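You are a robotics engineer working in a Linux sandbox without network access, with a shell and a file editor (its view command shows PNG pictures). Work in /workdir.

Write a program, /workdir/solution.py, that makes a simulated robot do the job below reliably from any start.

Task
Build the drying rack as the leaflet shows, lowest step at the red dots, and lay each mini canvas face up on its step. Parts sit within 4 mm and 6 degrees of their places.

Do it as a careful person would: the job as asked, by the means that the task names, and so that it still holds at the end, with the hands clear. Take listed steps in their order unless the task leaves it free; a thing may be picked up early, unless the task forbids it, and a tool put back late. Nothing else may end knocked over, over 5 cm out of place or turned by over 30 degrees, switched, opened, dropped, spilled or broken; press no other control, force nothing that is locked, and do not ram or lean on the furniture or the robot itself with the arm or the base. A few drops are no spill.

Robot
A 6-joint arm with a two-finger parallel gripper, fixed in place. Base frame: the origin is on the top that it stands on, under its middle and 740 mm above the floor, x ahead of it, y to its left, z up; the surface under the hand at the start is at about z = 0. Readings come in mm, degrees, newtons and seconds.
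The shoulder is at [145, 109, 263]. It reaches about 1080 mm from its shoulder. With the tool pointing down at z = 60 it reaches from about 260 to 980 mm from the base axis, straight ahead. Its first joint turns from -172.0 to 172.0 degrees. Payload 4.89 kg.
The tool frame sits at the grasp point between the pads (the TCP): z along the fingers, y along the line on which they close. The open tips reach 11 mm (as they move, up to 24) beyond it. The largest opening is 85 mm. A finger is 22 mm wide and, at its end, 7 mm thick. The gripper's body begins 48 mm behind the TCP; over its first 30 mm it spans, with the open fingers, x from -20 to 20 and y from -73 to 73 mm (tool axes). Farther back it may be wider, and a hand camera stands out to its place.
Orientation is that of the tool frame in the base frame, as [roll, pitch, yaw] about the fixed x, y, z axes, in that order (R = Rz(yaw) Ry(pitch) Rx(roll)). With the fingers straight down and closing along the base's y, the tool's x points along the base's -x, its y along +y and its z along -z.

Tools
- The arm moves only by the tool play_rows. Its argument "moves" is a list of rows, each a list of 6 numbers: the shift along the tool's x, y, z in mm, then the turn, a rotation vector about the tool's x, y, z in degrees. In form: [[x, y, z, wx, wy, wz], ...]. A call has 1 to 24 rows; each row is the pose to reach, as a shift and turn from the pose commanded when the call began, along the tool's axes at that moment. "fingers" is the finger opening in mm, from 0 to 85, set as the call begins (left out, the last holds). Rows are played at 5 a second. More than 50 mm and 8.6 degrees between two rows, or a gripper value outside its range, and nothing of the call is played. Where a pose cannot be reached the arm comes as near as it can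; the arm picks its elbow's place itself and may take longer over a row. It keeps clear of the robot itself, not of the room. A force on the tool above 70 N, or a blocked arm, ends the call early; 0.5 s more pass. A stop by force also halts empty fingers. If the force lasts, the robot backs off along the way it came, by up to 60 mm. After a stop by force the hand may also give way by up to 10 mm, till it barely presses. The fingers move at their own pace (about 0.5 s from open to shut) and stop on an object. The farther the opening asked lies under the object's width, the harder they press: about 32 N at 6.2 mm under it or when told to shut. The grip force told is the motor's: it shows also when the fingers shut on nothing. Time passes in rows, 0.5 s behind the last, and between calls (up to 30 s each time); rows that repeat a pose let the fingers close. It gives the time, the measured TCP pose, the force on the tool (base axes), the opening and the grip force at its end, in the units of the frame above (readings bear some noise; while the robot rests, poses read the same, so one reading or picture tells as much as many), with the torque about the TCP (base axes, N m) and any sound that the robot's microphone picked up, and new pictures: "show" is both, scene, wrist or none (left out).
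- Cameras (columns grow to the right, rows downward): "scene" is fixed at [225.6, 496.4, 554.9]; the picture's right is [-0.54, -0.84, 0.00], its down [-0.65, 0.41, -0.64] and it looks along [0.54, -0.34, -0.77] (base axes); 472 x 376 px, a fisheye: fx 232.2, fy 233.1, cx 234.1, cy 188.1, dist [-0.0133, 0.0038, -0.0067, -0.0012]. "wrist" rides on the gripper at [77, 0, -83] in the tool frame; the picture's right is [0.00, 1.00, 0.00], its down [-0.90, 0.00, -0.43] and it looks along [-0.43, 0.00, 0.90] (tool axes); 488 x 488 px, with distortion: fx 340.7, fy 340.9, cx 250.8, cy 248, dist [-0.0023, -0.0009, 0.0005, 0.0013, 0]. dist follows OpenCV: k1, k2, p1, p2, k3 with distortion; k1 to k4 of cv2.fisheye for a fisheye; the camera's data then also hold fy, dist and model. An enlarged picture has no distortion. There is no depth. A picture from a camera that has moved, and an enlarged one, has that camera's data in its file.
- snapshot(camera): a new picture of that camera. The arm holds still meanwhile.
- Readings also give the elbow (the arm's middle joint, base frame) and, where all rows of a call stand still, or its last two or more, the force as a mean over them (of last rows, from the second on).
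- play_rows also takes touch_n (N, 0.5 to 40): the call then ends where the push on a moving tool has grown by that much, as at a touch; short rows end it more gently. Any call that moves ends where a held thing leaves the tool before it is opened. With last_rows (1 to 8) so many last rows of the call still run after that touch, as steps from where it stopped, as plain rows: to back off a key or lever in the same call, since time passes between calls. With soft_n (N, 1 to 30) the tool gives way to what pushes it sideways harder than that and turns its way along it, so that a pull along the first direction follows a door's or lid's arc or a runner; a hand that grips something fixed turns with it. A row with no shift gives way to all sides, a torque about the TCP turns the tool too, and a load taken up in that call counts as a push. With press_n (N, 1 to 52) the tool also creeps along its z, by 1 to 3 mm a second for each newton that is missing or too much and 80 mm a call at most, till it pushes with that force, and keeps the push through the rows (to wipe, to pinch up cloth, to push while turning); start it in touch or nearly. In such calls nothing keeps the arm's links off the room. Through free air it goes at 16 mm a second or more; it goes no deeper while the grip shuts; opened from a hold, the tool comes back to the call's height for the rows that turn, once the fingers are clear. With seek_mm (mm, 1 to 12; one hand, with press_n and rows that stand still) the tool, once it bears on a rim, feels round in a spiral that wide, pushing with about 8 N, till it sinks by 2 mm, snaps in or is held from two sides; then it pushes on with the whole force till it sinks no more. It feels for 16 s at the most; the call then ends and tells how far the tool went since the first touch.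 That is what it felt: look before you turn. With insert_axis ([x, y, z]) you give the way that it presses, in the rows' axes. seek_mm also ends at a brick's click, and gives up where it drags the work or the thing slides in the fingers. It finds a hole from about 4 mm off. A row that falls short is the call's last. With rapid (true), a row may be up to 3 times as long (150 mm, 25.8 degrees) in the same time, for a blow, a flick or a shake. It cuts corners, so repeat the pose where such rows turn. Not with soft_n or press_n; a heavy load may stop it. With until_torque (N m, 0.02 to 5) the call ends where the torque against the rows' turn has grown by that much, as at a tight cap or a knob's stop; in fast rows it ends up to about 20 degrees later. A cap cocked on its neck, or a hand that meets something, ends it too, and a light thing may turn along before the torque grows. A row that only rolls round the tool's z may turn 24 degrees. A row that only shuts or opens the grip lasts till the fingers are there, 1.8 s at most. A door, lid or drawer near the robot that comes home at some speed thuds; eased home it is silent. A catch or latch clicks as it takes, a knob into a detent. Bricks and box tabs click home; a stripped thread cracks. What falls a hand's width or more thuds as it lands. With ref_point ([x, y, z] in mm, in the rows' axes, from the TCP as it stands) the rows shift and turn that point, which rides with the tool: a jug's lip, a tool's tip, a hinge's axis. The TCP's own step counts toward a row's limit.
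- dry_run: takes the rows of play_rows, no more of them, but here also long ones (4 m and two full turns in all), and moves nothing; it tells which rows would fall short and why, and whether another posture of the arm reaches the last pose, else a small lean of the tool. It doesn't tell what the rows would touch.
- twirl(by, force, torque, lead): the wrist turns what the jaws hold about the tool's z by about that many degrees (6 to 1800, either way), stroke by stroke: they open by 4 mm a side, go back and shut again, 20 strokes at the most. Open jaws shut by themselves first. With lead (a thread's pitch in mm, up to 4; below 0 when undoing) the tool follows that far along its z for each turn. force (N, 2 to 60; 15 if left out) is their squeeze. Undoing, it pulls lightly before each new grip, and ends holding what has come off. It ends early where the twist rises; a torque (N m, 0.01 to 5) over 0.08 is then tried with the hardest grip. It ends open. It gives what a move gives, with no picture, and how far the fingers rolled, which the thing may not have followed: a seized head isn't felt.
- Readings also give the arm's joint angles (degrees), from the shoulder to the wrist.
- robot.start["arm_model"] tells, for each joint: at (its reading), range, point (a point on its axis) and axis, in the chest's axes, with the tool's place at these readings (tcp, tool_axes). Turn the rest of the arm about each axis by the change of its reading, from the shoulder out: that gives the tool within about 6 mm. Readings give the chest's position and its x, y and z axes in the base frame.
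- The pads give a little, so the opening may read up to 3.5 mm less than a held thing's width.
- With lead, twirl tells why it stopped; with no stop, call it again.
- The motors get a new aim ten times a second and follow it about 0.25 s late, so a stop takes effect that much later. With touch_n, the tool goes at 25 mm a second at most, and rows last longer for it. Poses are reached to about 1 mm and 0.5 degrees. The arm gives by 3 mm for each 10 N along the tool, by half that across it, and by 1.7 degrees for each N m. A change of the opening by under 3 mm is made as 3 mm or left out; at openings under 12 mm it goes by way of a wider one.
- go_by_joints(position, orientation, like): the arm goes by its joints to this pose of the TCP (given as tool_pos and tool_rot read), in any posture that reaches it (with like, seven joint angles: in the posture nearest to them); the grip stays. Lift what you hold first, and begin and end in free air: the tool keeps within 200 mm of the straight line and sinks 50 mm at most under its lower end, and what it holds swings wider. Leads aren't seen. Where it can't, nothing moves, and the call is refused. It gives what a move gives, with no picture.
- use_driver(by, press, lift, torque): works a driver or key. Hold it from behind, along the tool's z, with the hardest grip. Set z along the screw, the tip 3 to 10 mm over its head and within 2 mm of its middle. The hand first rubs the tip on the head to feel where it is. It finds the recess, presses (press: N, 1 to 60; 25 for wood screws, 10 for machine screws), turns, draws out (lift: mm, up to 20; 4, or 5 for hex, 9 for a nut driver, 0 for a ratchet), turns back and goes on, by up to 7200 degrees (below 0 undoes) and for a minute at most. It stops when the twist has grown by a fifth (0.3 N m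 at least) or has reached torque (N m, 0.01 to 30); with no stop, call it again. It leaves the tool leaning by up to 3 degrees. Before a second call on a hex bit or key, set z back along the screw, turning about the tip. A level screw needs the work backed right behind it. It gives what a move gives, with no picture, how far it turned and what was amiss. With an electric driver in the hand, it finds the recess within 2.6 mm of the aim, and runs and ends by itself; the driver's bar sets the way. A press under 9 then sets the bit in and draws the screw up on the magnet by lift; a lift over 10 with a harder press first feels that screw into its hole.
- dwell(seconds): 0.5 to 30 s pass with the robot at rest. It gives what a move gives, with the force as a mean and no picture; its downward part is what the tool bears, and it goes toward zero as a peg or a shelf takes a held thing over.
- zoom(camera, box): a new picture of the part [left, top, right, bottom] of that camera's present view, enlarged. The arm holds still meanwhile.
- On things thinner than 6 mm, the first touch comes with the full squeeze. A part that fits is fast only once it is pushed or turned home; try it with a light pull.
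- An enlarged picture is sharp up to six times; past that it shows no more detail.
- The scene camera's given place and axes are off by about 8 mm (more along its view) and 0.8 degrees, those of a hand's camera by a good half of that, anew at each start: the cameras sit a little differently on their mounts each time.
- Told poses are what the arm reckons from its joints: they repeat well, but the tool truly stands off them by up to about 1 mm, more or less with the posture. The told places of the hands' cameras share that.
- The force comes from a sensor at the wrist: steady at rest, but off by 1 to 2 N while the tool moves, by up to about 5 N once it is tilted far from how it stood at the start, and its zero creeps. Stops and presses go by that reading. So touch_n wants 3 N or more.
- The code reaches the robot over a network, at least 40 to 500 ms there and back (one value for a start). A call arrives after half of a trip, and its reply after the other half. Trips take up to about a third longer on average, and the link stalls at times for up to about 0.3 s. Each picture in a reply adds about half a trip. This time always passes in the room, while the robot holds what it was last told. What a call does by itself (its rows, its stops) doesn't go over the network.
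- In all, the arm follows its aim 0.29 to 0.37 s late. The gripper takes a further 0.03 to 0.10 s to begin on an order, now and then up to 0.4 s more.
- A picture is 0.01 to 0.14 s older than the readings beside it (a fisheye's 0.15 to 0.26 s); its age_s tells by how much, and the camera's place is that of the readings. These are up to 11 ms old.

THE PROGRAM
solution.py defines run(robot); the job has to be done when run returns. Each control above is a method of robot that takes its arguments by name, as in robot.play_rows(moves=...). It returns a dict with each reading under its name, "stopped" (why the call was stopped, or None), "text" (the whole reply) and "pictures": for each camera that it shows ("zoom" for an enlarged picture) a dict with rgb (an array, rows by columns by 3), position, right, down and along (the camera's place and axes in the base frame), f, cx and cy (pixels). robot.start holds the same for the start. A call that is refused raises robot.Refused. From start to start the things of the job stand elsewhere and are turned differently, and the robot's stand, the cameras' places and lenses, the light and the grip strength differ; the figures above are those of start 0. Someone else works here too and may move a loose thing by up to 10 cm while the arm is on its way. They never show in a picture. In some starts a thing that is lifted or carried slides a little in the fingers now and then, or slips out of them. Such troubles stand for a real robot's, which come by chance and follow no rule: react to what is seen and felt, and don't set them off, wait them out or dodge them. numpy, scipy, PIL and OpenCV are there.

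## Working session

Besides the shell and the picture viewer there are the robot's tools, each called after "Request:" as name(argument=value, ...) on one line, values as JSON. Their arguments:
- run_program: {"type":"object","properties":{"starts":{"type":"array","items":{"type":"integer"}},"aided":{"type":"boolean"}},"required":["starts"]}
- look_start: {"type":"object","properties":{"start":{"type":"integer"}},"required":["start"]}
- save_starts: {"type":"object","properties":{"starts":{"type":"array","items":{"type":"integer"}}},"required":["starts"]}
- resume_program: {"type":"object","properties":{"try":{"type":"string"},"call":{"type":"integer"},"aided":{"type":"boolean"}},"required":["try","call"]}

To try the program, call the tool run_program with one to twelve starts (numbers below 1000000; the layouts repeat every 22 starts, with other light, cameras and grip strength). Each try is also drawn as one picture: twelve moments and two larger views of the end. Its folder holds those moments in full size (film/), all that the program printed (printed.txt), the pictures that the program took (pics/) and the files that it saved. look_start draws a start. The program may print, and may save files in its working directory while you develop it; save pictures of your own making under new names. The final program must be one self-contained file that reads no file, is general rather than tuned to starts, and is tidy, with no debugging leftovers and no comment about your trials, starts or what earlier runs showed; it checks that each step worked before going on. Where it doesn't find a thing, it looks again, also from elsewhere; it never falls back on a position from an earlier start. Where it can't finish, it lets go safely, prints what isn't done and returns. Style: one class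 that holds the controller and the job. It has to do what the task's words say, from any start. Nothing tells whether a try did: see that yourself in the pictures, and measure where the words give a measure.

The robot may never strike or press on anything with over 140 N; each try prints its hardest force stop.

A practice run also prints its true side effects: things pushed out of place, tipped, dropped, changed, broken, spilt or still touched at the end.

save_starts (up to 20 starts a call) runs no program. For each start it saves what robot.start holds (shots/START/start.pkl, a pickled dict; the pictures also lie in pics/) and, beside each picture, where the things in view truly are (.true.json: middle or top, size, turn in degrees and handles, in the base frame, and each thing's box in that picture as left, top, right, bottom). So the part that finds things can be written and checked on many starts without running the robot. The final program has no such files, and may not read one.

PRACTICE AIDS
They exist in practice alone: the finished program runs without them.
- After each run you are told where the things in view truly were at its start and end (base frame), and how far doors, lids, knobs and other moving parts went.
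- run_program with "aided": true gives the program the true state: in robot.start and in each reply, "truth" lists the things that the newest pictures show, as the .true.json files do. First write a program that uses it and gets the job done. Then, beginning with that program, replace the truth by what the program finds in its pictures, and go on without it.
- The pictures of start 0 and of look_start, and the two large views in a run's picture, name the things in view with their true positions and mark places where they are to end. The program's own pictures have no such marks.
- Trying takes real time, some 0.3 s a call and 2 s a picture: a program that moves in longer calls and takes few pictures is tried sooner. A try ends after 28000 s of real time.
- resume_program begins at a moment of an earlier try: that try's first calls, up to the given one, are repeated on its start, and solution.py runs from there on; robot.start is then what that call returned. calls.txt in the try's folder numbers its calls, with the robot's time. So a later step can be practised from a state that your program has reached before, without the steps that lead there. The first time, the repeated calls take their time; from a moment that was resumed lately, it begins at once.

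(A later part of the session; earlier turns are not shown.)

```bash
cd /workdir && cat dev/p3_vision.py dev/p4_search.py
```

```text
# ---------------------------------------------------------------- pictures

def camera_pose(picture):
    pose = shift(*picture["position"])
    axes = np.array([picture["right"], picture["down"], picture["along"]]).T
    pose[:3, :3] = Rotation.from_matrix(axes).as_matrix()
    return pose


def make_view(picture, tool, mount, gap):
    """A picture of the hand's camera with its lens, its place and the pixels that the fingers leave free."""
    view = SimpleNamespace(
        rgb=np.asarray(picture["rgb"], np.float32), tool=tool, camera=tool @ mount, dist=picture.get("dist"),
        focal=np.array([picture["f"], picture.get("fy", picture["f"])]),
        centre=np.array([picture["cx"], picture["cy"]]))
    free = np.zeros(view.rgb.shape[:2], np.uint8)
    free[2:-2, 2:-2] = 1
    half, tip = gap / 2, tip_reach(gap)
    pad = [(12, half - 0.3, tip + 1.5), (12, half + 8.5, tip + 1.5), (12, half - 0.3, tip - 42), (14, half + 16, tip - 32)]
    links = [(16, half + 3, tip - 36), (16, half + 22, tip - 33), (20, 6, -72), (18, half + 40, tip - 50), (20, 75, -70)]
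    for corners, side in product((pad, links), (-1, 1)):
        corners = np.concatenate([np.multiply(corners, [x, side, 1]) for x in (-1, 1)])
        pixels = project(view, apply(tool, corners))
        cv2.fillConvexPoly(free, cv2.convexHull(pixels.astype(np.int32)), 0)
    view.free = free.astype(np.float32)
    return view


def project(view, points):
    local = (points - view.camera[:3, 3]) @ view.camera[:3, :3]
    x, y = (np.clip(local[..., k] / np.maximum(local[..., 2], 1), -3, 3) for k in (0, 1))
    if view.dist is not None:
        k1, k2, p1, p2 = view.dist[:4]
        square = np.minimum(x * x + y * y, 2)
        gain = 1 + k1 * square + k2 * square ** 2
        x, y = (x * gain + 2 * p1 * x * y + p2 * (square + 2 * x * x),
                y * gain + 2 * p2 * x * y + p1 * (square + 2 * y * y))
    return np.where(local[..., 2:] > 1, np.stack([x, y], -1) * view.focal + view.centre, -1e4)


def sample(image, pixels):
    """An image's values at any array of pixel places; zero outside it."""
    flat = pixels.reshape(-1, 2).astype(np.float32)
    grid = np.resize(flat, (len(flat) // 1024 + 1, 1024, 2))
    values = cv2.remap(image, grid, None, cv2.INTER_LINEAR)
    return values.reshape((-1,) + image.shape[2:])[:len(flat)].reshape(pixels.shape[:-1] + image.shape[2:])


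def hidden(points, eye, solids):
    """Which points lie behind one of the solids, each a pose and a box."""
    covered = np.zeros(len(points), bool)
    for pose, box in solids:
        start, ends = apply(inv(pose), [eye]), apply(inv(pose), points)
        ray = ends - start + 1e-9
        low, high = (np.add(box[0::2], 0.3) - start) / ray, (np.add(box[1::2], -0.3) - start) / ray
        covered |= np.maximum(np.minimum(low, high).max(1), 0) < np.minimum(np.maximum(low, high).min(1), 1)
    return covered


# ---------------------------------------------------------------- fitting a shape's edges to pictures

def probe(view, shape, pose, frame, spread, solids):
    """For each visible piece of a shape's edges: how it moves across itself in the picture when
    the shape moves in the given frame, and the offsets and strengths of the colour steps near it."""
    eye = view.camera[:3, 3]
    local = shape.edges(apply(inv(pose), [eye])[0])
    middles = apply(pose, local.mean(1))
    ends, pixels = project(view, apply(pose, local)), project(view, middles)
    along = ends[:, 1] - ends[:, 0]
    seen = (sample(view.free, pixels) > 0.9) & (norm(along, axis=1) > 1.5)
    seen &= ~hidden(middles, eye, [*solids, *((pose, box) for box in shape.boxes)])
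    local, middles, pixels, along = local[seen], middles[seen], pixels[seen], along[seen]
    normals = unit(along[:, ::-1] * [1, -1])
    nudged = apply(frame @ twist(0.05 * np.eye(6)) @ inv(frame), middles)
    slopes = dot(project(view, nudged) - pixels, normals).T / 0.05
    reach = int(np.clip(np.max(norm(slopes * spread, axis=1), initial=0) + 7, 8, 70))
    across = np.arange(-reach, reach + 0.1, 0.5)
    places = (pixels[:, None, None] + across[:, None, None] * normals[:, None, None]
              + np.linspace(-0.42, 0.42, 9)[:, None] * along[:, None, None])
    profile = sample(view.rgb, places).mean(2)
    steps = norm(gaussian_filter1d(profile, 1.5, axis=1, order=1), axis=-1)
    steps /= gaussian_filter1d(profile.mean(-1), 8, axis=1) + 30
    before, here, after = steps[:, :-2], steps[:, 1:-1], steps[:, 2:]
    peaks = (here > before) & (here >= after) & (sample(view.free, places[:, 1:-1, 4]) > 0.9)
    strengths = np.where(peaks, here / (here + 0.04), 0)
    offsets = across[1:-1] + 0.25 * np.clip((after - before) / np.maximum(2 * here - before - after, 1e-9), -1, 1)
    best = np.argsort(-strengths, axis=1)[:, :10]
    return SimpleNamespace(points=local.mean(1), pixels=pixels, normals=normals, slopes=slopes,
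                           offsets=np.take_along_axis(offsets, best, 1),
                           strengths=np.take_along_axis(strengths, best, 1))


def match(found, moved, width):
    """The offset of the step that best explains each piece, and how well it does."""
    agreement = found.strengths * np.exp(-0.5 * ((found.offsets - moved[:, None]) / width) ** 2)
    return np.take_along_axis(found.offsets, agreement.argmax(1)[:, None], 1)[:, 0], agreement.max(1)


def best_step(found, spread, pull, random):
    """The motion within the spread that lays most pieces on colour steps, by a narrowing random search."""
    grid = np.arange(-72, 72.1, 0.5)
    rows = np.arange(len(found.slopes))
    steps = np.vstack([np.zeros(6), random.uniform(-1, 1, (4000, 6)) * spread])
    scale = np.maximum(np.sqrt((found.slopes ** 2).mean(0)), 1e-3)
    widest = np.clip(np.max(scale * spread) / 7, 1.2, 5)
    for width in np.geomspace(widest, 0.9, 5):
        table = (found.strengths[:, None] * np.exp(
            -0.5 * ((found.offsets[:, None] - grid[:, None]) / width) ** 2)).max(-1)
        cells = np.clip(np.rint((steps @ found.slopes.T + 72) * 2), 0, len(grid) - 1).astype(int)
        scores = table[rows, cells].mean(1) - pull(steps)
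        leaders = steps[np.argsort(-scores)[:40]]
        jitter = random.normal(size=(30, 40, 6)) * np.minimum(0.6 * width / scale, 0.3 * spread)
        steps = np.vstack([leaders, (leaders + jitter).reshape(-1, 6)])
    return leaders[0]


def fit(views, shape, guess, spread, solids=(), frame=None):
    """The pose near a guess at which a shape's edges lie on those in the views, and the share that do.
    The spread tells how far it may be from the guess along and about the axes of the frame."""
    frame = guess if frame is None else frame
    spread, random = np.maximum(spread, 1e-3), np.random.default_rng(0)

    def pose_at(total):
        return frame @ twist(total) @ inv(frame) @ guess

    def pull(totals):
        return 0.015 * ((totals / spread) ** 2).sum(-1)

    def refine(total, share):
        probes = [probe(view, shape, pose_at(total), frame @ twist(total), share * spread, solids) for view in views]
        found = SimpleNamespace(**{key: np.concatenate([vars(one)[key] for one in probes]) for key in vars(probes[0])})
        if len(found.slopes) < 8:
            return total, 0.0
        step = best_step(found, share * spread, lambda steps: pull(total + steps), random) if share else np.zeros(6)
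        for width in (1.5, 1.1, 0.9, 0.9):
            offsets, weights = match(found, found.slopes @ step, width)
            weighted = found.slopes.T * weights
            step = np.linalg.solve(weighted @ found.slopes + np.diag(4 / spread ** 2),
                                   weighted @ offsets - 4 * total / spread ** 2)
        return untwist(twist(total) @ twist(step)), match(found, found.slopes @ step, 0.9)[1].mean()

    total = refine(refine(np.zeros(6), 1)[0], 0.35)[0]
    lengthwise = np.r_[(inv(frame) @ pose_at(total))[:3, 0], 0, 0, 0]
    reach = min(norm(lengthwise * spread), 6)
    trials = [refine(total + lengthwise * x, 0) for x in (0, *np.arange(-reach, reach + 0.1, 0.75))]
    total, quality = refine(max(trials, key=lambda trial: trial[1] - pull(trial[0]))[0], 0)
    return pose_at(total), quality


def refit(views, shape, guess, usual, unusual, solids=(), frame=None):
    """Like fit within the usual spread, unless a pose within the unusual one is clearly better."""
    near, far = (fit(views, shape, guess, spread, solids, frame) for spread in (usual, unusual))
    return far if far[1] > near[1] + 0.07 else near


def calibrate(views, mount, rack):
    """The camera's true place on the hand and the rack's pose, from views of the base out of several postures."""
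    poses = [fit([view], BASE, rack, (16, 16, 8, 0.5, 0.5, 4))[0] for view in views]
    values = np.zeros(12)
    expected = np.array([6, 6, 6, 0.6, 0.6, 0.6, 20, 20, 3, 0.05, 0.05, 5])

    def misses(values, probes):
        for view in views:
            view.camera = view.tool @ mount @ twist(values[:6])
        pose = rack @ twist(values[6:])
        return np.concatenate([weights * (dot(project(view, apply(pose, found.points)) - found.pixels, found.normals) - offsets)
                               for view, (found, offsets, weights) in zip(views, probes)])

    for _ in range(3):
        probes = [probe(view, BASE, pose, pose, 0, ()) for view, pose in zip(views, poses)]
        probes = [(found, *match(found, np.zeros(len(found.slopes)), 1.2)) for found in probes]
        values = least_squares(lambda v: np.r_[misses(v, probes), 0.3 * v / expected], values,
                               loss="soft_l1", f_scale=0.3).x
        poses = [rack @ twist(values[6:])] * len(views)
    misses(values, probes)
    return mount @ twist(values[:6]), poses[0], np.mean([weights.mean() for _, _, weights in probes])


# ---------------------------------------------------------------- finding things by their colours

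CELL = 3.0
CORNER = np.array([-480.0, -1080.0])
CELLS = np.stack(np.meshgrid(np.arange(530), np.arange(720), indexing="ij"), -1)


def ramp(values, none, full):
    return np.clip((values - none) / (full - none), 0, 1)


def chroma(rgb):
    logs = np.log(cv2.GaussianBlur(rgb, (0, 0), 0.7) + 6)
    return logs[..., 0] - logs[..., 1], logs[..., 1] - logs[..., 2]


def colour_cast(views):
    """How much yellower than usual the red table top looks."""
    red, yellow = np.concatenate([np.reshape(chroma(view.rgb), (2, -1)) for view in views], 1)
    table = (red > 0.4) & (yellow > -0.1) & (yellow < 0.6 * red)
    return np.median(yellow[table]) - 0.19 if table.any() else 0.0


def colours(view, cast):
    """For each colour that matters, how surely each pixel has it."""
    red, yellow = chroma(view.rgb)
    red, yellow = red - 0.06, yellow - 0.09 - cast
    hue, strength, light = np.degrees(np.arctan2(yellow, red)), np.hypot(red, yellow), view.rgb.mean(-1)

    def hues(low, high, least):
        return ramp(hue, low - 4, low + 4) * ramp(hue, high + 4, high - 4) * ramp(strength, 0.75 * least, 1.25 * least)

    contrast = np.log((light + 10) / (cv2.GaussianBlur(light, (0, 0), view.focal[0] / 40) + 10))
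    wood, white = hues(25, 80, 0.16), ramp(strength, 0.24, 0.14) * ramp(light, 50, 100)
    maps = dict(red=hues(-12, 23, 0.2), wood=wood, walnut=wood * ramp(contrast, 0.1, -0.2),
                white=white, bright=white * ramp(contrast, 0, 0.3), black=ramp(contrast, -0.1, -0.6),
                green=ramp(red, -0.3, -0.6), magenta=hues(-58, -20, 0.4), violet=hues(-115, -60, 0.25))
    return {name: values.astype(np.float32) for name, values in maps.items()}


def uncovered(view, solids):
    """The pixels that show neither the fingers nor one of the solids."""
    mask = view.free.copy()
    for pose, box in solids:
        corners = project(view, apply(pose, list(product(box[0:2], box[2:4], box[4:6]))))
        if corners.min() > -5e3:
            cv2.fillConvexPoly(mask, cv2.convexHull(corners.astype(np.int32)), 0)
    return mask


def top_map(views, masks, colour, height):
    """A colour's share on a level plane, cell by cell, as all the views see it."""
    total, weight = np.zeros((2,) + CELLS.shape[:2], np.float32)
    for view, mask in zip(views, masks):
        points = np.c_[view.camera[:2, 3] + 100 * np.array(list(product((-1, 1), (-1, 1)))), [height] * 4]
        points[:, :2] += view.camera[:2, 2] * (height - view.camera[2, 3]) / view.camera[2, 2]
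        to_pixels = cv2.getPerspectiveTransform(
            ((points[:, :2] - CORNER) / CELL)[:, ::-1].astype(np.float32), project(view, points).astype(np.float32))
        layers = cv2.warpPerspective(np.dstack([view.colours[colour] * mask, mask]), to_pixels, total.shape[::-1],
                                     flags=cv2.INTER_LINEAR | cv2.WARP_INVERSE_MAP)
        offsets = CELLS * CELL + CORNER - view.camera[:2, 3]
        nearness = (offsets @ view.camera[:2, 2] + (height - view.camera[2, 3]) * view.camera[2, 2] > 0) / (
            1 + (norm(offsets, axis=-1) / 300) ** 4)
        total += layers[..., 0] * nearness
        weight += layers[..., 1] * nearness
    return total / np.maximum(weight, 1e-3)


def table_outline(views):
    """The convex outline of the red table top."""
    table = top_map(views, [view.free for view in views], "red", 0) > 0.6
    table = cv2.morphologyEx(table.astype(np.uint8), cv2.MORPH_OPEN, np.ones((7, 7), np.uint8))
    _, labels, sizes, _ = cv2.connectedComponentsWithStats(table)
    places = CELLS[(table > 0) & (sizes[labels, cv2.CC_STAT_AREA] > 600)] * CELL + CORNER
    hull = cv2.convexHull(np.vstack([places, [(0, 0), (1, 0), (0, 1)]]).astype(np.float32))
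    return cv2.approxPolyDP(hull, 8, True)[:, 0].astype(float)


def inside(outline, points):
    """How far points lie within a convex outline that runs anticlockwise."""
    inward = unit(np.roll(outline, -1, 0) - outline)[:, ::-1] * [-1, 1]
    return (points[..., :2] @ inward.T - dot(outline, inward)).min(-1)


def share(views, colour, points, solids=()):
    """How much of a colour the views show at those of the points that they can see."""
    total = weight = 0.0
    for view in views:
        pixels = project(view, points)
        seen = sample(view.free, pixels) * ~hidden(points, view.camera[:3, 3], solids)
        total += seen @ sample(view.colours[colour], pixels)
        weight += seen.sum()
    return total / max(weight, 1)


def search(views, marks, height, outline, solids=(), count=1, stride=1):
    """The best level poses, with their scores, for a thing told by marks: each a weight, a colour and points.
    The first mark must hold near the thing's origin."""
    masks = [uncovered(view, solids) for view in views]
    maps = {key: top_map(views, masks, *key) for key in {(colour, height + points[0, 2]) for _, colour, points in marks}}
    likely = cv2.blur(maps[marks[0][1], height + marks[0][2][0, 2]], (3, 3))[::stride, ::stride] > 0.25
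    cells = CELLS[::stride, ::stride][likely]
    cells = cells[inside(outline, cells * CELL + CORNER) > 0]
    angles = np.arange(-180, 180, 3.0)
    scores = np.zeros((len(cells), len(angles)), np.float32)
    starts = cells @ [CELLS.shape[1], 1]
    for weight, colour, points in marks:
        values = maps[colour, height + points[0, 2]].ravel()
        for k, angle in enumerate(angles):
            offsets = np.rint(apply(turn("z", angle), points)[:, :2] / CELL).astype(int) @ [CELLS.shape[1], 1]
            scores[:, k] += weight * values.take(starts[:, None] + offsets, mode="clip").mean(1)
    found = []
    while len(found) < count and scores.size and scores.max() > 0:
        cell, k = np.unravel_index(scores.argmax(), scores.shape)
        found.append((shift(*(cells[cell] * CELL + CORNER), height) @ turn("z", angles[k]), float(scores[cell, k])))
        local = apply(inv(found[-1][0]), np.c_[cells * CELL + CORNER, np.zeros(len(cells))])
        scores[np.all(abs(local[:, :2]) < abs(np.vstack([mark[2] for mark in marks])[:, :2]).max(0) + 8, axis=1)] = 0
    return found
```

```bash
cd /workdir && sed -n 1,420p dev/p5_job.py
```

```text
# ---------------------------------------------------------------- the controller and the job

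ZOOM = [70, 15, 420, 365]
SURVEY = ((-68, 55), (-60, 0), (-20, 0), (20, 0), (60, 0), (72, -45))
BASE_VIEWS = ((0, 400, (0, 0), 0), (75, 400, (0, 0), 0), (-75, 400, (0, 0), 0),
              (0, 340, (20, 0), 80), (0, 340, (-20, 0), -80), (0, 340, (0, 20), 0))
VIEW_TURNS = np.array(list(product(range(-40, 41, 10), range(-50, 31, 10), range(-180, 180, 30))))
LINK_RADII = (55, 55, 55, 45, 45, 45)
TOLERANCE, MOST_TRIES = 3.2, 6


class Trouble(Exception):
    """Something did not go as planned."""


def backed(poses, distance):
    """Tool poses drawn back in the plane of the fingers, as steeply upward as it allows."""
    poses, across = np.array(poses), poses[..., :3, 1]
    poses[..., :3, 3] += distance * unit(UP - across * across[..., 2:])
    return poses


def misfit(kind, pose, goal):
    """How far two points near a part's ends are from where they should be."""
    ends = [(-60, 0, 0), (60, 0, 0)]
    return min(norm(apply(pose, ends) - apply(goal @ twin, ends), axis=1).max() for _, twin in kind.twins)


class Job:
    """The arm's controller and the job that it does."""

    def __init__(self, robot):
        self.robot, self.readings = robot, {}
        self.note(robot.start)
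        self.aim = self.tool
        self.hub = np.add(robot.start["chest position"], robot.start["arm_model"]["point"][0])
        self.mount = inv(self.tool) @ camera_pose(robot.start["pictures"]["wrist"])
        self.cast, self.table, self.base = 0.0, None, None
        self.walls, self.things, self.held, self.hint = [], [], None, None
        self.steps = leaflet_steps()
        self.random = np.random.default_rng(0)

    # ------------------------------------------------------------ moving

    def note(self, reply):
        self.readings.update(reply)
        self.tool = shift(*self.readings["tool_pos"])
        self.tool[:3, :3] = Rotation.from_euler("xyz", self.readings["tool_rot"], degrees=True).as_matrix()
        self.gap = float(np.clip(self.readings["finger_gap"], 0, 85))

    def play(self, poses, **options):
        """Moves through the poses and tells whether nothing stopped the arm."""
        start, stopped = self.aim, None
        for first in range(0, len(poses), 24):
            part = np.array(poses[first:first + 24])
            self.note(self.robot.play_rows(moves=untwist(inv(self.aim) @ part).tolist(), **options))
            self.aim, stopped = part[-1], self.readings["stopped"]
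            if stopped:
                break
        if not stopped and apart(self.aim, self.tool)[0] > 1.5:
            self.note(self.robot.play_rows(moves=[[0] * 6] * 2))
        if stopped or apart(self.aim, self.tool)[0] > 1.5 or apart(self.aim, start)[0] > 100:
            self.aim = self.tool
        if self.held and self.gap < self.held.kind.width - 4.5:
            lost, self.held = self.held, None
            self.hint = (self.tool @ lost.grip)[:3, 3]
            raise Trouble(f"the {lost.kind.name} slipped out")
        return not stopped

    def move(self, goal, step=34.0):
        if not self.play(line(self.aim, goal, step)):
            raise Trouble(self.readings["stopped"])

    def feel(self, goal, force=5):
        """Moves slowly until something is touched and tells how far is left to go."""
        self.play(line(self.aim, goal, 1.6), touch_n=force)
        return apart(self.tool, goal)[0]

    def fingers(self, opening):
        self.play([self.aim] * 3, fingers=opening)

    def room(self, poses, gaps=None, load=None, skip=None):
        """For tool poses, the margins to the robot itself and to everything around it."""
        if load is None:
            load = apply(self.held.grip, self.held.kind.edges(500 * UP).mean(1)[::2]) if self.held else np.zeros((0, 3))
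        own, links = posture(poses, self.hub, load)
        centres, radii = hand_spheres(*(gaps or (self.gap, self.gap)))
        points = np.concatenate([apply(poses, np.vstack([centres, load])), links], -2)
        free = points[..., 2]
        for corner, inward in self.walls:
            free = np.minimum(free, (points[..., :2] - corner) @ inward)
        for thing in self.things:
            if thing is not skip:
                local = apply(inv(thing.pose), points)
                free = np.min([free, *(to_box(local, box) for box in thing.kind.bulk)], 0)
        return np.array([own, (free - np.r_[radii, np.zeros(len(load)), LINK_RADII]).min(-1)])

    def routes(self, goal):
        """Ways up, round and down to a pose, the short ones first."""
        ends = np.array([self.aim, goal])
        places = np.array([about_hub(end, self.hub) for end in ends])
        heights = {tuple(np.maximum(places[:, 2], height)) for height in (110, 150, 190, 230, 270, 320, 380, 450, 520)}
        outward = list(product((0, 70, 150, -80, -170), repeat=2))
        for height, out, long_way in sorted(product(heights, outward, (False, True)),
                                            key=lambda way: sum(way[0]) + np.abs(way[1]).sum() + 250 * way[2]):
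            up, over = moved_to(ends, np.c_[places[:, 0], places[:, 1] + out, height], self.hub)
            legs = (line(ends[0], up), sweep(up, over, self.hub, long_way), line(over, goal))
            yield np.concatenate([leg for leg in legs if max(apart(leg[0], leg[-1])) > 1e-3] + [[goal]])

    def reachable(self, path):
        rows = untwist(inv(self.aim) @ path[np.linspace(0, len(path) - 1, min(len(path), 24)).round().astype(int)])
        for before, turned in zip(rows[:, 3:], rows[1:, 3:]):
            if norm(turned - before) > 180:
                turned -= 360 * unit(turned)
        try:
            return "would fall short" not in self.robot.dry_run(moves=rows.tolist())["text"]
        except self.robot.Refused:
            return False

    def clear_routes(self, goal):
        """The ways to a pose that keep well clear of everything, and after them those that nearly do."""
        ends = np.array([self.aim, goal])
        at_ends = self.room(ends)
        wanted = np.array([[15], [35 if self.held else 25]])
        tight = []
        for path in self.routes(goal):
            away = norm(path[:, :3, 3] - ends[:, None, :3, 3], axis=-1)
            needed = np.minimum((at_ends[..., None] - 2 + [[[0.05]], [[0.15]]] * away).min(1), wanted)
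            margins = self.room(path)
            if (margins >= needed).all():
                yield path
            elif (margins >= np.minimum(needed, wanted / 4)).all():
                tight.append(((needed - margins).max(), path))
        yield from (path for _, path in sorted(tight, key=lambda way: way[0]))

    def travel(self, goal):
        path = next((path for path in islice(self.clear_routes(goal), 16) if self.reachable(path)), None)
        if path is None:
            raise Trouble("there is no clear way")
        if not self.play(path):
            raise Trouble(self.readings["stopped"])

    # ------------------------------------------------------------ looking

    def look(self, zoom=False):
        reply = self.robot.zoom(camera="wrist", box=ZOOM) if zoom else self.robot.snapshot(camera="wrist")
        self.note(reply)
        view = make_view(reply["pictures"]["zoom" if zoom else "wrist"], self.tool, self.mount, self.gap)
        view.colours = colours(view, self.cast)
        return view

    def look_at(self, target, distance, tilt=(0, 0), spin=0):
        """An enlarged view of a point, tilted and spun about as asked."""
        azimuth = about_hub(shift(*target), self.hub)[0]
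        zeros = np.zeros((len(VIEW_TURNS), 5))
        cameras = (shift(*target) @ turn("z", azimuth) @ twist(np.c_[zeros[:, :3], VIEW_TURNS[:, :2], zeros[:, 0]])
                   @ twist(np.c_[zeros, VIEW_TURNS[:, 2]]) @ DOWN @ turn("z", 90) @ shift(z=-distance) @ turn("x", -10))
        poses = cameras @ inv(self.mount)
        costs = norm(VIEW_TURNS[:, :2] - tilt, axis=1) + abs((VIEW_TURNS[:, 2] - spin + 180) % 360 - 180) / 4
        costs += 3 * np.maximum([[25], [45]] - self.room(poses), 0).sum(0)
        for attempt in range(3):
            chosen = poses[costs.argmin()]
            try:
                self.travel(chosen)
                return self.look(zoom=True)
            except Trouble:
                if attempt == 2:
                    raise
                costs += 200 * (norm(poses[:, :3, 3] - chosen[:3, 3], axis=1) < 70)

    def look_round(self, target, distance):
        return [self.look_at(target, distance, tilt) for tilt in ((-12, -10), (12, 10))]

    def survey(self, offset=0):
        """Views of the whole table from high up."""
        views = []
        for azimuth, spin in SURVEY[::1 if about_hub(self.aim, self.hub)[0] < 0 else -1]:
            self.travel(shift(*self.hub[:2]) @ turn("z", azimuth + offset) @ shift(360, 0, 600)
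                        @ turn("y", 3) @ DOWN @ turn("z", spin))
            views.append(self.look())
        return views

    def solids(self, skip=None):
        return [(thing.pose, box) for thing in self.things if thing is not skip for box in thing.kind.boxes]

    def find_rack(self, views):
        """Finds the table, the leaflet and the base, and measures the camera's place on the hand by the base."""
        self.cast = colour_cast(views)
        for view in views:
            view.colours = colours(view, self.cast)
        self.table = table_outline(views)
        self.walls = [(a, unit(b - a)[::-1] * [-1, 1]) for a, b in zip(self.table, np.roll(self.table, -1, 0))
                      if norm(b - a) > 300 and to_segment(self.hub[:2], a, b) > 300]
        self.things = [SimpleNamespace(kind=STAND, pose=np.eye(4))]
        bases = [pose for pose, score in search(views, BASE.marks, 0, self.table, self.solids(), 1, 2) if score > 0.9]
        if not bases:
            raise Trouble("the base is not to be seen")
        base = SimpleNamespace(kind=BASE, pose=bases[0])
        self.things.append(base)
        for foot, _ in search(views, LEAFLET.marks, 0, self.table, self.solids(), 1, 3):
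            sheet, _ = fit(views, LEAFLET, foot @ LEAFLET_SHEET, (25, 25, 0, 0, 0, 5), frame=foot)
            self.things.append(SimpleNamespace(kind=LEAFLET, pose=sheet))
        close = [self.look_at(apply(base.pose, [(0, aside, BASE_TOP)])[0], distance, tilt, spin)
                 for aside, distance, tilt, spin in BASE_VIEWS]
        rim = apply(base.pose, BASE.edges(UP).mean(1))
        far = [view for view in views if sample(view.free, project(view, rim)).mean() > 0.7]
        mount, pose, quality = calibrate(close + far, self.mount, base.pose)
        dots = [share(close, "red", apply(pose @ turn("z", spin), BASE.marks[-1][2])) for spin in (0, 180)]
        if quality < 0.5 or abs(dots[0] - dots[1]) < 0.2:
            raise Trouble("the base or its red dots cannot be made out")
        self.mount, self.base = mount, base
        base.pose = pose @ turn("z", 180 * np.argmax(dots))
        for view in views:
            view.camera = view.tool @ mount

    def loose(self, kind):
        """The known parts of a kind that are not in their places."""
        return [thing for thing in self.things
                if thing.kind is kind and not any(step.thing is thing for step in self.steps)]

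    def missing(self, kind):
        return sum(step.kind is kind and not step.thing for step in self.steps) - len(self.loose(kind))

    def forget(self, thing):
        self.things = [other for other in self.things if other is not thing]

    def candidates(self, views, kind, count):
        found = [one for height in kind.heights for one in search(views, kind.marks, height, self.table, self.solids(), count)]
        return sorted(found, key=lambda one: -one[1])

    def inspect(self, kind, centre, distance=340):
        """Looks closely round a point and notes the missing parts of a kind that lie there."""
        views = self.look_round([*centre[:2], kind.boxes[0][5] + kind.heights[0]], distance)
        fits = [fit(views, kind, guess, (12, 8, 0, 0, 0, 4), self.solids())
                for guess, score in self.candidates(views, kind, self.missing(kind) + 2)
                if score > 0.45 and norm(guess[:2, 3] - centre[:2]) < 0.38 * distance]
        for pose, quality in sorted(fits, key=lambda one: -one[1]):
            known = [apart(thing.pose, pose)[0] for thing in self.things if thing.kind is kind]
            if quality > 0.4 and self.missing(kind) > 0 and min(known, default=99) > 15:
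                self.things.append(SimpleNamespace(kind=kind, pose=self.right_way(views, kind, pose)))

    def right_way(self, views, kind, pose):
        """A canvas's pose with its dark end along x."""
        if not hasattr(kind, "colour"):
            return pose
        return min((pose, pose @ turn("z", 180)), key=lambda one: share(
            views, kind.colour, apply(one, patch((64, 68, 72), spaced(19, 5), 8.5))))

    def find(self, kind, views):
        """Inspects the likeliest places in the survey's views until no part of the kind is missing."""
        places = [pose[:3, 3] for pose, _ in self.candidates(views, kind, self.missing(kind) + 2)]
        for _ in range(3):
            if self.missing(kind) <= 0 or not places:
                return
            group = [place for place in places[:len(kind.heights) * self.missing(kind)] if norm(place - places[0]) < 200]
            centre = np.mean(group, 0) if len(group) > 2 else places[0]
            self.inspect(kind, centre)
            places = [place for place in places if norm(place - centre) > 100]

    def nearest_loose(self, kind):
        """A part of the kind to take next; it looks where one was last seen, and then everywhere."""
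        if self.missing(kind) > 0 and self.hint is not None:
            hint, self.hint = self.hint, None
            self.inspect(kind, hint, 420)
        if not self.loose(kind):
            self.find(kind, self.survey(self.random.uniform(-6, 6)))
        if not self.loose(kind):
            raise Trouble(f"no {kind.name} is to be seen")
        return min(self.loose(kind), key=lambda thing: apart(thing.pose, self.base.pose)[0])

    def review(self, steps):
        """Checks that the parts of these steps are in their places, and reopens the steps where they are not."""
        views = self.look_round(apply(self.base.pose, [(0, 0, 90)])[0], 340)
        pose, quality = fit(views, BASE, self.base.pose, (4, 4, 0, 0, 0, 1.5), self.solids(self.base))
        if quality > 0.45 and misfit(TRAY, pose, self.base.pose) > 1.2:
            self.base.pose = pose
        for step in steps:
            thing = step.thing
            goal = min((self.base.pose @ step.place @ turn("z", spin) for spin in (0, 180)), key=lambda one: apart(one, thing.pose)[1])
            usual = np.minimum(thing.kind.play, (2, 2, 0.7, 0.5, 0.4, 1))
            thing.pose, quality = refit(views, thing.kind, goal, usual, thing.kind.play, self.solids(thing))
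            if quality < 0.33:
                self.forget(thing)
                step.thing, self.hint = None, thing.pose[:3, 3]
            elif misfit(thing.kind, thing.pose, self.base.pose @ step.place) > TOLERANCE:
                step.thing = None

    # ------------------------------------------------------------ handling

    def grip_costs(self, thing, poses):
        """For poses of a part, how awkward each of its grips is there; infinite where one cannot be used."""
        kind = thing.kind
        tools = np.array(poses)[:, None] @ np.array([grip for _, grip in kind.grips])
        tools = np.array([tools, backed(tools, kind.hover), shift(z=kind.lift) @ tools])
        own, free = self.room(tools, (kind.opening, kind.width), np.zeros((0, 3)), thing).min(1)
        costs = 3 * np.maximum(18 - own, 0) + 6 * np.maximum(5 - free, 0)
        return np.where((own > 1) & (free > -0.5), costs, np.inf)

    def plan(self, thing, goal, chance):
        """The best grip for taking a part to a goal and the pose to leave it in, if need be on the table first."""
        kind = thing.kind
        plain = np.array([cost for cost, _ in kind.grips]) + chance * self.random.random(len(kind.grips))
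        here = plain + self.grip_costs(thing, [thing.pose])[0]
        if goal is not None:
            goals = [goal @ twin for _, twin in kind.twins]
            there = self.grip_costs(thing, goals) + [[cost] for cost, _ in kind.twins]
            twin, grip = np.unravel_index((here + there).argmin(), there.shape)
            if np.isfinite(here[grip] + there[twin, grip]):
                return kind.grips[grip][1], goals[twin], True
        spots = self.free_spots(thing)
        between = self.grip_costs(thing, spots)
        onward = (plain + between + there.min(0)).min(1) if goal is not None else 0
        costs = (here + between).min(1) + onward
        if not np.isfinite(costs.min()):
            raise Trouble(f"the {kind.name} cannot be gripped")
        return kind.grips[(here + between[costs.argmin()]).argmin()][1], spots[costs.argmin()], False

    def free_spots(self, thing):
        """Poses on the bare table, within easy reach, at which a part can be set down."""
        spots = np.array([shift(*self.hub[:2]) @ turn("z", azimuth) @ shift(radius, 0, -thing.kind.bulk[0][4]) @ turn("z", spin)
                          for azimuth, radius, spin in product(range(-90, 91, 8), range(360, 681, 40), range(0, 360, 45))])
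        points = apply(spots, thing.kind.edges(500 * UP).mean(1)[::3])
        free = inside(self.table, points)
        for other in self.things:
            if other is not thing:
                free = np.min([free, *(to_box(apply(inv(other.pose), points), box) for box in other.kind.bulk)], 0)
        costs = norm(spots[:, :3, 3] - thing.pose[:3, 3], axis=1) / 20 - np.minimum(free.min(1), 90)
        return spots[[k for k in np.argsort(costs)[:32] if free[k].min() > 35] or [costs.argmin()]]

    def feel_grip(self, swing=0.5):
        """Looks how the held part sits between the fingers, in which it may well have swung by so many degrees."""
        held = self.held
        pose, _ = refit([self.look()], held.kind, self.tool @ held.grip,
                        (1.5, 0.3, 1.2, 0.2, swing, 0.4), (10, 0.5, 26, 0.3, 12, 0.5), frame=self.tool)
        held.grip = inv(self.tool) @ pose

    def pick(self, thing, grip):
        """Takes a part, once a look from just above shows that it is still there."""
        kind = thing.kind
        self.fingers(kind.opening)
        self.travel(backed(thing.pose @ grip, kind.hover + 30))
        self.move(backed(thing.pose @ grip, kind.hover), 8)
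        pose, quality = fit([self.look()], kind, thing.pose, (2.5, 3, 0, 0, 0, 1.5), self.solids(thing))
        if quality > 0.35:
            thing.pose = pose
            self.move(backed(pose @ grip, kind.hover), 8)
        if quality > 0.35 and self.feel(pose @ grip) < 1.5:
            self.fingers(kind.width - 7)
            if abs(self.gap + 1.5 - kind.width) < 3:
                self.forget(thing)
                self.held = SimpleNamespace(kind=kind, grip=inv(grip), origin=pose)
                self.move(shift(z=kind.lift) @ self.aim, 6)
                return
            self.fingers(kind.opening)
        self.move(backed(self.aim, kind.hover + 30), 10)
        self.forget(thing)
        self.hint = thing.pose[:3, 3]
        raise Trouble(f"the {kind.name} is not where it was")

    def seat(self, goal):
        """Lowers the held part until it bears, shifting it a little where it catches; tells whether it got down."""
        kind = self.held.kind
        for x, y in ((0, 0), (0, 0), (1.3, 0), (-1.3, 0), (0, 1.2), (0, -1.2)):
            tool = goal @ shift(x, y) @ inv(self.held.grip)
            self.move(shift(z=kind.entry) @ tool, 8)
            self.feel(shift(z=-4) @ tool)
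            if self.tool[2, 3] < tool[2, 3] + kind.drop:
                return True
            self.move(shift(z=kind.lift) @ tool, 8)
            self.feel_grip(4)
        return False

    def release(self):
        """Opens the fingers, draws the hand back and notes where the part was left."""
        held, self.held = self.held, None
        thing = SimpleNamespace(kind=held.kind, pose=self.tool @ held.grip)
        self.things.append(thing)
        self.fingers(held.kind.opening)
        self.move(backed(self.aim, held.kind.hover + 25), 10)
        return thing

    def carry(self, thing, grip, goal):
        """Takes a part to a goal; one that slides far on being lifted is put back for a new grip."""
        kind = thing.kind
        self.pick(thing, grip)
        self.feel_grip()
        if apart(self.held.grip, inv(grip))[0] > kind.slack and self.seat(self.held.origin):
            self.release()
            raise Trouble(f"the {kind.name} slid in the fingers")
        self.travel(shift(z=kind.lift) @ goal @ inv(self.held.grip))
        self.feel_grip()
        if not self.seat(goal):
            raise Trouble(f"the {kind.name} does not go down")
        return self.release()

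    def let_go(self):
        """Puts a held part back where it came from or, failing that, down on what is under it."""
        try:
            if self.held:
                self.travel(shift(z=self.held.kind.lift) @ self.held.origin @ inv(self.held.grip))
                self.feel_grip()
        except Trouble as trouble:
            print("Putting back:", trouble)
        try:
            if self.held:
                self.feel(shift(z=-self.aim[2, 3]) @ self.aim)
                self.release()
        except Trouble as trouble:
            print("Letting go:", trouble)

    # ------------------------------------------------------------ the job

    def exposed(self):
        """The steps that are done and whose parts nothing lies on."""
        return [step for step in self.steps if step.thing and not any(self.steps[k].thing for k in step.covers)]

    def next_step(self):
        """The first open step that is still worth a try and needs no step that is open."""
```

```bash
cd /workdir && sed -n '421,$p' dev/p5_job.py; cat dev/hooks.py dev/build.sh
```

```text
        blocked = set()
        for k, step in enumerate(self.steps):
            if not step.thing:
                if k not in blocked and step.tries < MOST_TRIES:
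                    return step
                blocked.update(step.covers)
        return None

    def do(self, step):
        step.tries += 1
        thing = self.nearest_loose(step.kind)
        grip, goal, final = self.plan(thing, self.base.pose @ step.place, 8 * (step.tries - 1))
        thing = self.carry(thing, grip, goal)
        if final:
            step.thing = thing
            self.review([step])

    def prepare(self):
        """Finds the base and the parts, from other places if the first look is not enough."""
        self.move(shift(z=max(380 - self.aim[2, 3], 0)) @ self.aim)
        for offset in (0, 6, -6):
            try:
                views = self.survey(offset)
                self.find_rack(views)
                for kind in (SIDE, RAIL, TRAY, *CANVASES):
                    self.find(kind, views)
            except Trouble as trouble:
                print("Looking round:", trouble)
            if self.base:
                return

    def build(self):
        while step := self.next_step():
            try:
                self.do(step)
                if not self.next_step() or self.next_step().kind is CANVASES[0] and step.kind is RAIL:
                    self.review(self.exposed())
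            except Trouble as trouble:
                print(f"Taking up the {step.kind.name} again: {trouble}")
                self.let_go()

    def run(self):
        try:
            self.prepare()
            if self.base:
                self.build()
        except (Trouble, self.robot.Refused) as trouble:
            print("Giving up:", trouble)
            self.let_go()
        undone = [step.kind.name for step in self.steps if not step.thing]
        print("Not in place: " + ", ".join(undone) if undone else "The rack is built and the canvases lie on it.")


def run(robot):
    Job(robot).run()


# ---- practice hooks (not part of the final file)
import pickle, time, traceback
LOG = []
def _truth(job):
    return [(t['name'], t['centre'], t['yaw'], t['tilt'], t['foot_top_z']) for t in job.readings.get('truth') or []]
def _wrap(name, show):
    inner = getattr(Job, name)
    def outer(self, *a, **k):
        t0 = time.process_time(); r = err = None
        try:
            r = inner(self, *a, **k); return r
        except Exception as e:
            err = repr(e); raise
        finally:
            try: extra = show(self, a, k, r)
            except Exception as e: extra = repr(e)
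            LOG.append(dict(f=name, t=self.readings['time'], cpu=time.process_time() - t0, tool=self.tool.copy(), gap=self.gap, force=self.readings['ft_force'], stopped=self.readings['stopped'], err=err, x=extra, truth=_truth(self), calls=CALLS[0]))
    setattr(Job, name, outer)
CALLS = [0]; LAST = [0]; NV = [0]
def _view(s, a, k, r):
    r.n = NV[0]; NV[0] += 1
    return dict(n=r.n, png=cv2.imencode('.png', r.rgb.astype(np.uint8))[1], focal=r.focal, centre=r.centre, dist=r.dist, mount=s.mount, cast=s.cast)
_things = lambda s: [(getattr(t.kind, 'name', 'base' if t.kind is BASE else 'leaflet'), t.pose.copy(), any(p.thing is t for p in s.steps)) for t in s.things]
_wrap('look', _view)
_wrap('play', lambda s, a, k, r: dict(n=len(a[0]), opt=k, goal=np.array(a[0][-1])))
_wrap('reachable', lambda s, a, k, r: r or dict(text=LAST[0]['text'][:260], goal=a[0][-1]))
_wrap('travel', lambda s, a, k, r: None)
_wrap('find_rack', lambda s, a, k, r: dict(rack=s.base and s.base.pose, mount=s.mount, table=s.table, things=_things(s)))
_wrap('inspect', lambda s, a, k, r: dict(kind=a[0].name, things=_things(s)))
_wrap('review', lambda s, a, k, r: dict(things=_things(s)))
_wrap('plan', lambda s, a, k, r: dict(kind=a[0].kind.name, pose=a[0].pose, r=r))
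_wrap('pick', lambda s, a, k, r: dict(kind=a[0].kind.name))
_wrap('feel_grip', lambda s, a, k, r: dict(kind=s.held.kind.name, grip=s.held.grip.copy()))
_wrap('seat', lambda s, a, k, r: dict(kind=s.held.kind.name, ok=r, left=(s.tool @ s.held.grip - a[0])[:3, 3]))
_wrap('release', lambda s, a, k, r: dict(kind=r.kind.name, pose=r.pose))
_wrap('do', lambda s, a, k, r: dict(kind=a[0].kind.name, ok=bool(a[0].thing)))
_fit = fit
def fit(views, shape, guess, spread, solids=(), frame=None):
    r = _fit(views, shape, guess, spread, solids, frame)
    LOG.append(dict(f='fit', kind=getattr(shape, 'name', 'other'), views=[v.n for v in views], guess=guess, spread=spread, solids=list(solids), frame=frame, pose=r[0], q=r[1]))
    return r
_search = search
def search(views, marks, height, *a, **k):
    r = _search(views, marks, height, *a, **k)
    LOG.append(dict(f='search', views=[v.n for v in views], colour=marks[0][1], height=height, r=r)); return r
class _Count:
    def __init__(s, robot): s._r = robot
    def __getattr__(s, n):
        v = getattr(s._r, n)
        if n in ('start', 'Refused'): return v
        def call(**k):
            CALLS[0] += 1; LAST[0] = v(**k); return LAST[0]
        return call
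def run(robot):
    try: Job(_Count(robot)).run()
    except Exception: print(traceback.format_exc()[-900:])
    finally: pickle.dump(LOG, open('log.pkl', 'wb'))
#!/bin/sh
# build.sh [final]
cd /workdir/dev
cat p1_geom.py p2_parts.py p3_vision.py p4_search.py p5_job.py > ../solution.py
[ "$1" = final ] || cat hooks.py >> ../solution.py
cd .. && python3 -c "import solution" && rm -rf __pycache__ && wc -l solution.py
```

```bash
cd /workdir && cat dev/rep.py dev/lib2.py dev/slips.py; ls runs | tail -30
```

```text
import sys,glob,pickle,re
sys.path.insert(0,'/workdir'); from mont import mont
exec(''.join(open(f'/workdir/dev/{n}.py').read() for n in ('p1_geom','p2_parts','p3_vision','p4_search','p5_job')))
np.set_printoptions(precision=1,suppress=True,linewidth=220)
KIND={k.name:k for k in (TRAY,SIDE,RAIL,*CANVASES)}
KEY={'tray':'drip tray','side':'stepped side','rail':'wooden rail',**{c.name:c.colour+' mini canvas' for c in CANVASES}}
def log(run): return pickle.load(open(glob.glob(f'/workdir/runs/*{run}')[0]+'/log.pkl','rb'))
def tposes(e,name):
    out=[]
    for n,c,y,tilt,ft in e['truth']:
        if n==KEY[name]:
            out.append(shift(*c)@turn('z',y) if name=='rail' else shift(*c)@turn('z',y+180) if 'canvas' in n else shift(c[0],c[1],ft[0])@turn('z',y+90))
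    return out
def terr(e,name,T):
    Ts=tposes(e,name)
    if not Ts: return '-'
    X=min((X@turn('z',f) for X in Ts for f in((0,180) if name in('rail','tray') else (0,))),key=lambda X:apart(X,T)[0]+20*norm(X[:3,0]-T[:3,0]))
    d=inv(X)@T; return '[%.1f %.1f %.1f p%.1f y%.1f]'%(*d[:3,3],-np.degrees(np.arcsin(d[2,0])),heading(d))
def view(L,n):
    e=[e for e in L if e['f']=='look' and isinstance(e['x'],dict) and e['x']['n']==n][0];x=e['x']
    m=[e['x']['mount'] for e in L if e['f']=='find_rack'][-1]
    v=make_view(dict(rgb=cv2.imdecode(x['png'],1),f=x['focal'][0],fy=x['focal'][1],cx=x['centre'][0],cy=x['centre'][1],dist=x['dist']),e['tool'],m,e['gap'])
    v.colours=colours(v,[e['x']['cast'] for e in L if e['f']=='look'][-1]); v.e=e; v.n=n; return v
def draw(v,items=(),k=2,solids=()):
    im=cv2.resize((v.rgb*(.5+.5*v.free[...,None])+(1-v.free[...,None])*[0,0,60]).clip(0,255).astype(np.uint8),None,fx=k,fy=k,interpolation=cv2.INTER_CUBIC)
    for shape,pose,col in items:
        e=apply(pose,np.array(shape.edges(apply(inv(pose),[v.camera[:3,3]])[0]),float))
        ok=~hidden(e.mean(1),v.camera[:3,3],[*solids,*((pose,b) for b in shape.boxes)])
        for a,b in (project(v,e[ok])+.5)*k-.5:
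            if min(a.min(),b.min())>-900: cv2.line(im,tuple((16*(a*.8+b*.2)).astype(int)),tuple((16*(b*.8+a*.2)).astype(int)),col,1,cv2.LINE_AA,4)
    return im
def detail(L,a=0,b=10**9):
    last=None
    for i,e in enumerate(L):
        f=e['f']
        if f=='look': last=e
        if not a<=i<b: continue
        if f=='fit':
            if e['kind']!='other': print(i,' fit',e['kind'],e['views'],'q%.2f'%e['q'],'moved',untwist(inv(e['guess'])@e['pose']),terr(last,e['kind'],e['pose']))
        elif f=='search': print(i,' search',e['colour'],e['views'][0],[round(s,2) for _,s in e['r']])
        elif f=='play':
            if e['stopped'] or 'touch_n' in e['x']['opt'] or 'fingers' in e['x']['opt']: print(i,' play',e['x']['opt'],'left',(e['tool']-e['x']['goal'])[:3,3],'gap',e['gap'],e['force'],(e['stopped'] or '')[:40],e['err'] or '')
        elif f=='reachable':
            if e['x'] is not True and L[i-1]['f']!='reachable': print(i,' short',e['x'] and e['x']['text'])
        elif f=='plan' and e['x']['r']: print(i,'PLAN',e['x']['kind'],e['x']['r'][2],'grip',untwist(inv(DOWN)@e['x']['r'][0]))
        elif f in('seat','do','find_rack','inspect') or e['err']: print(i,f.upper(),'t%.0f call %d cpu%.0f'%(e['t'],e['calls'],e['cpu']),e['err'] or '',*([e['x']['ok'],e['x']['left']] if f=='seat' and isinstance(e['x'],dict) else []))
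BASES=[(310,67,0),(310,-133,0),(310,-333,0),(384,55,45),(313,125,45),(243,196,45),(267,-172,-45)]
def brief(run):
    L=log(run); out=[]; s=''
    for i,e in enumerate(L):
        f=e['f']
        if f=='find_rack' and e['x']['rack'] is not None:
            r=e['x']['rack']; b=min(BASES,key=lambda b:norm(r[:2,3]-b[:2])); out.append('rack%s %s'%(b,untwist(inv(shift(*b[:2])@turn('z',b[2]))@r)[[0,1,2,5]]))
        elif f=='seat' and isinstance(e['x'],dict): s+=' z%.1f'%e['x']['left'][2]
        elif f=='feel_grip' and isinstance(e['x'],dict) and (L[i-1]['q']>L[i-2]['q']+.07 and apart(L[i-1]['guess'],L[i-1]['pose'])[0]>3 or max(L[i-2]['q'],L[i-1]['q'])<.4): s+=' (hand q%.2f/%.2f %s)'%(L[i-2]['q'],L[i-1]['q'],terr(e,e['x']['kind'],e['tool']@e['x']['grip']))
        elif f=='reachable' and e['x'] is not True: s+='!'
        elif f=='plan' and e['x']['r'] and not e['x']['r'][2]: s+=' staged'
        elif f=='play' and 'touch_n' in e['x']['opt']: s+='.'
        elif f=='do':
            bad=e['err'] or not e['x']['ok']
            s=re.sub('!!+',lambda m:'!%d'%len(m[0]),s); out.append(e['x']['kind'][:4]+s+(' <<%d %s>>'%(i,(e['err'] or 'open')[9:70]) if bad else '')); s=''
    print(run,'t%.0f'%[e['t'] for e in L if 't' in e][-1],' | '.join(out))
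if __name__=='__main__':
    if sys.argv[1]=='b':
        for d in sorted(glob.glob(f'/workdir/runs/{sys.argv[2]}*')): brief(d.split('/')[-1])
    else: detail(log(sys.argv[1]),*map(int,sys.argv[2:]))
exec(open('/workdir/dev/rep.py').read().split("if __name__")[0])
def crop(v,items,centre,half,k=4):
    im=draw(v,items,k); c=(project(v,np.array([centre]))[0]*k).astype(int); h=half*k
    im=cv2.copyMakeBorder(im,h,h,h,h,0); return im[c[1]:c[1]+2*h,c[0]:c[0]+2*h]
exec(open('/workdir/dev/lib2.py').read())
for d in sorted(glob.glob(f'/workdir/runs/{sys.argv[1]}*')):
    L=log(d.split('/')[-1])
    for i,e in enumerate(L):
        if e['f']=='plan' and e['x']['r']: P=e
        if e['f']=='play' and e['err'] and 'slipped' in e['err']:
            k=P['x']['kind']; n=next((x for x in L[i:] if x['f']=='inspect'),None)
            print(d[-11:],i,k,'from',P['x']['pose'][:3,3],'grip',(P['x']['r'][0][:3,3]),'lean %.0f'%np.degrees(np.arccos(-P['x']['r'][0][2,2])),'at',e['tool'][:3,3],'to',e['x']['goal'][:3,3],[t[1:4] for t in (n or e)['truth'] if t[0]==KEY[k]][:2])
012_start14
012_start15
012_start16
012_start18
012_start19
012_start7
012_start8
012_start9
013_start7
014_start7
015_start7
016_start0
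016_start15
016_start17
016_start18
016_start3
016_start9
017_start17
018_start1
018_start10
018_start11
018_start12
018_start13
018_start14
018_start16
018_start2
018_start4
018_start5
018_start6
018_start8
```

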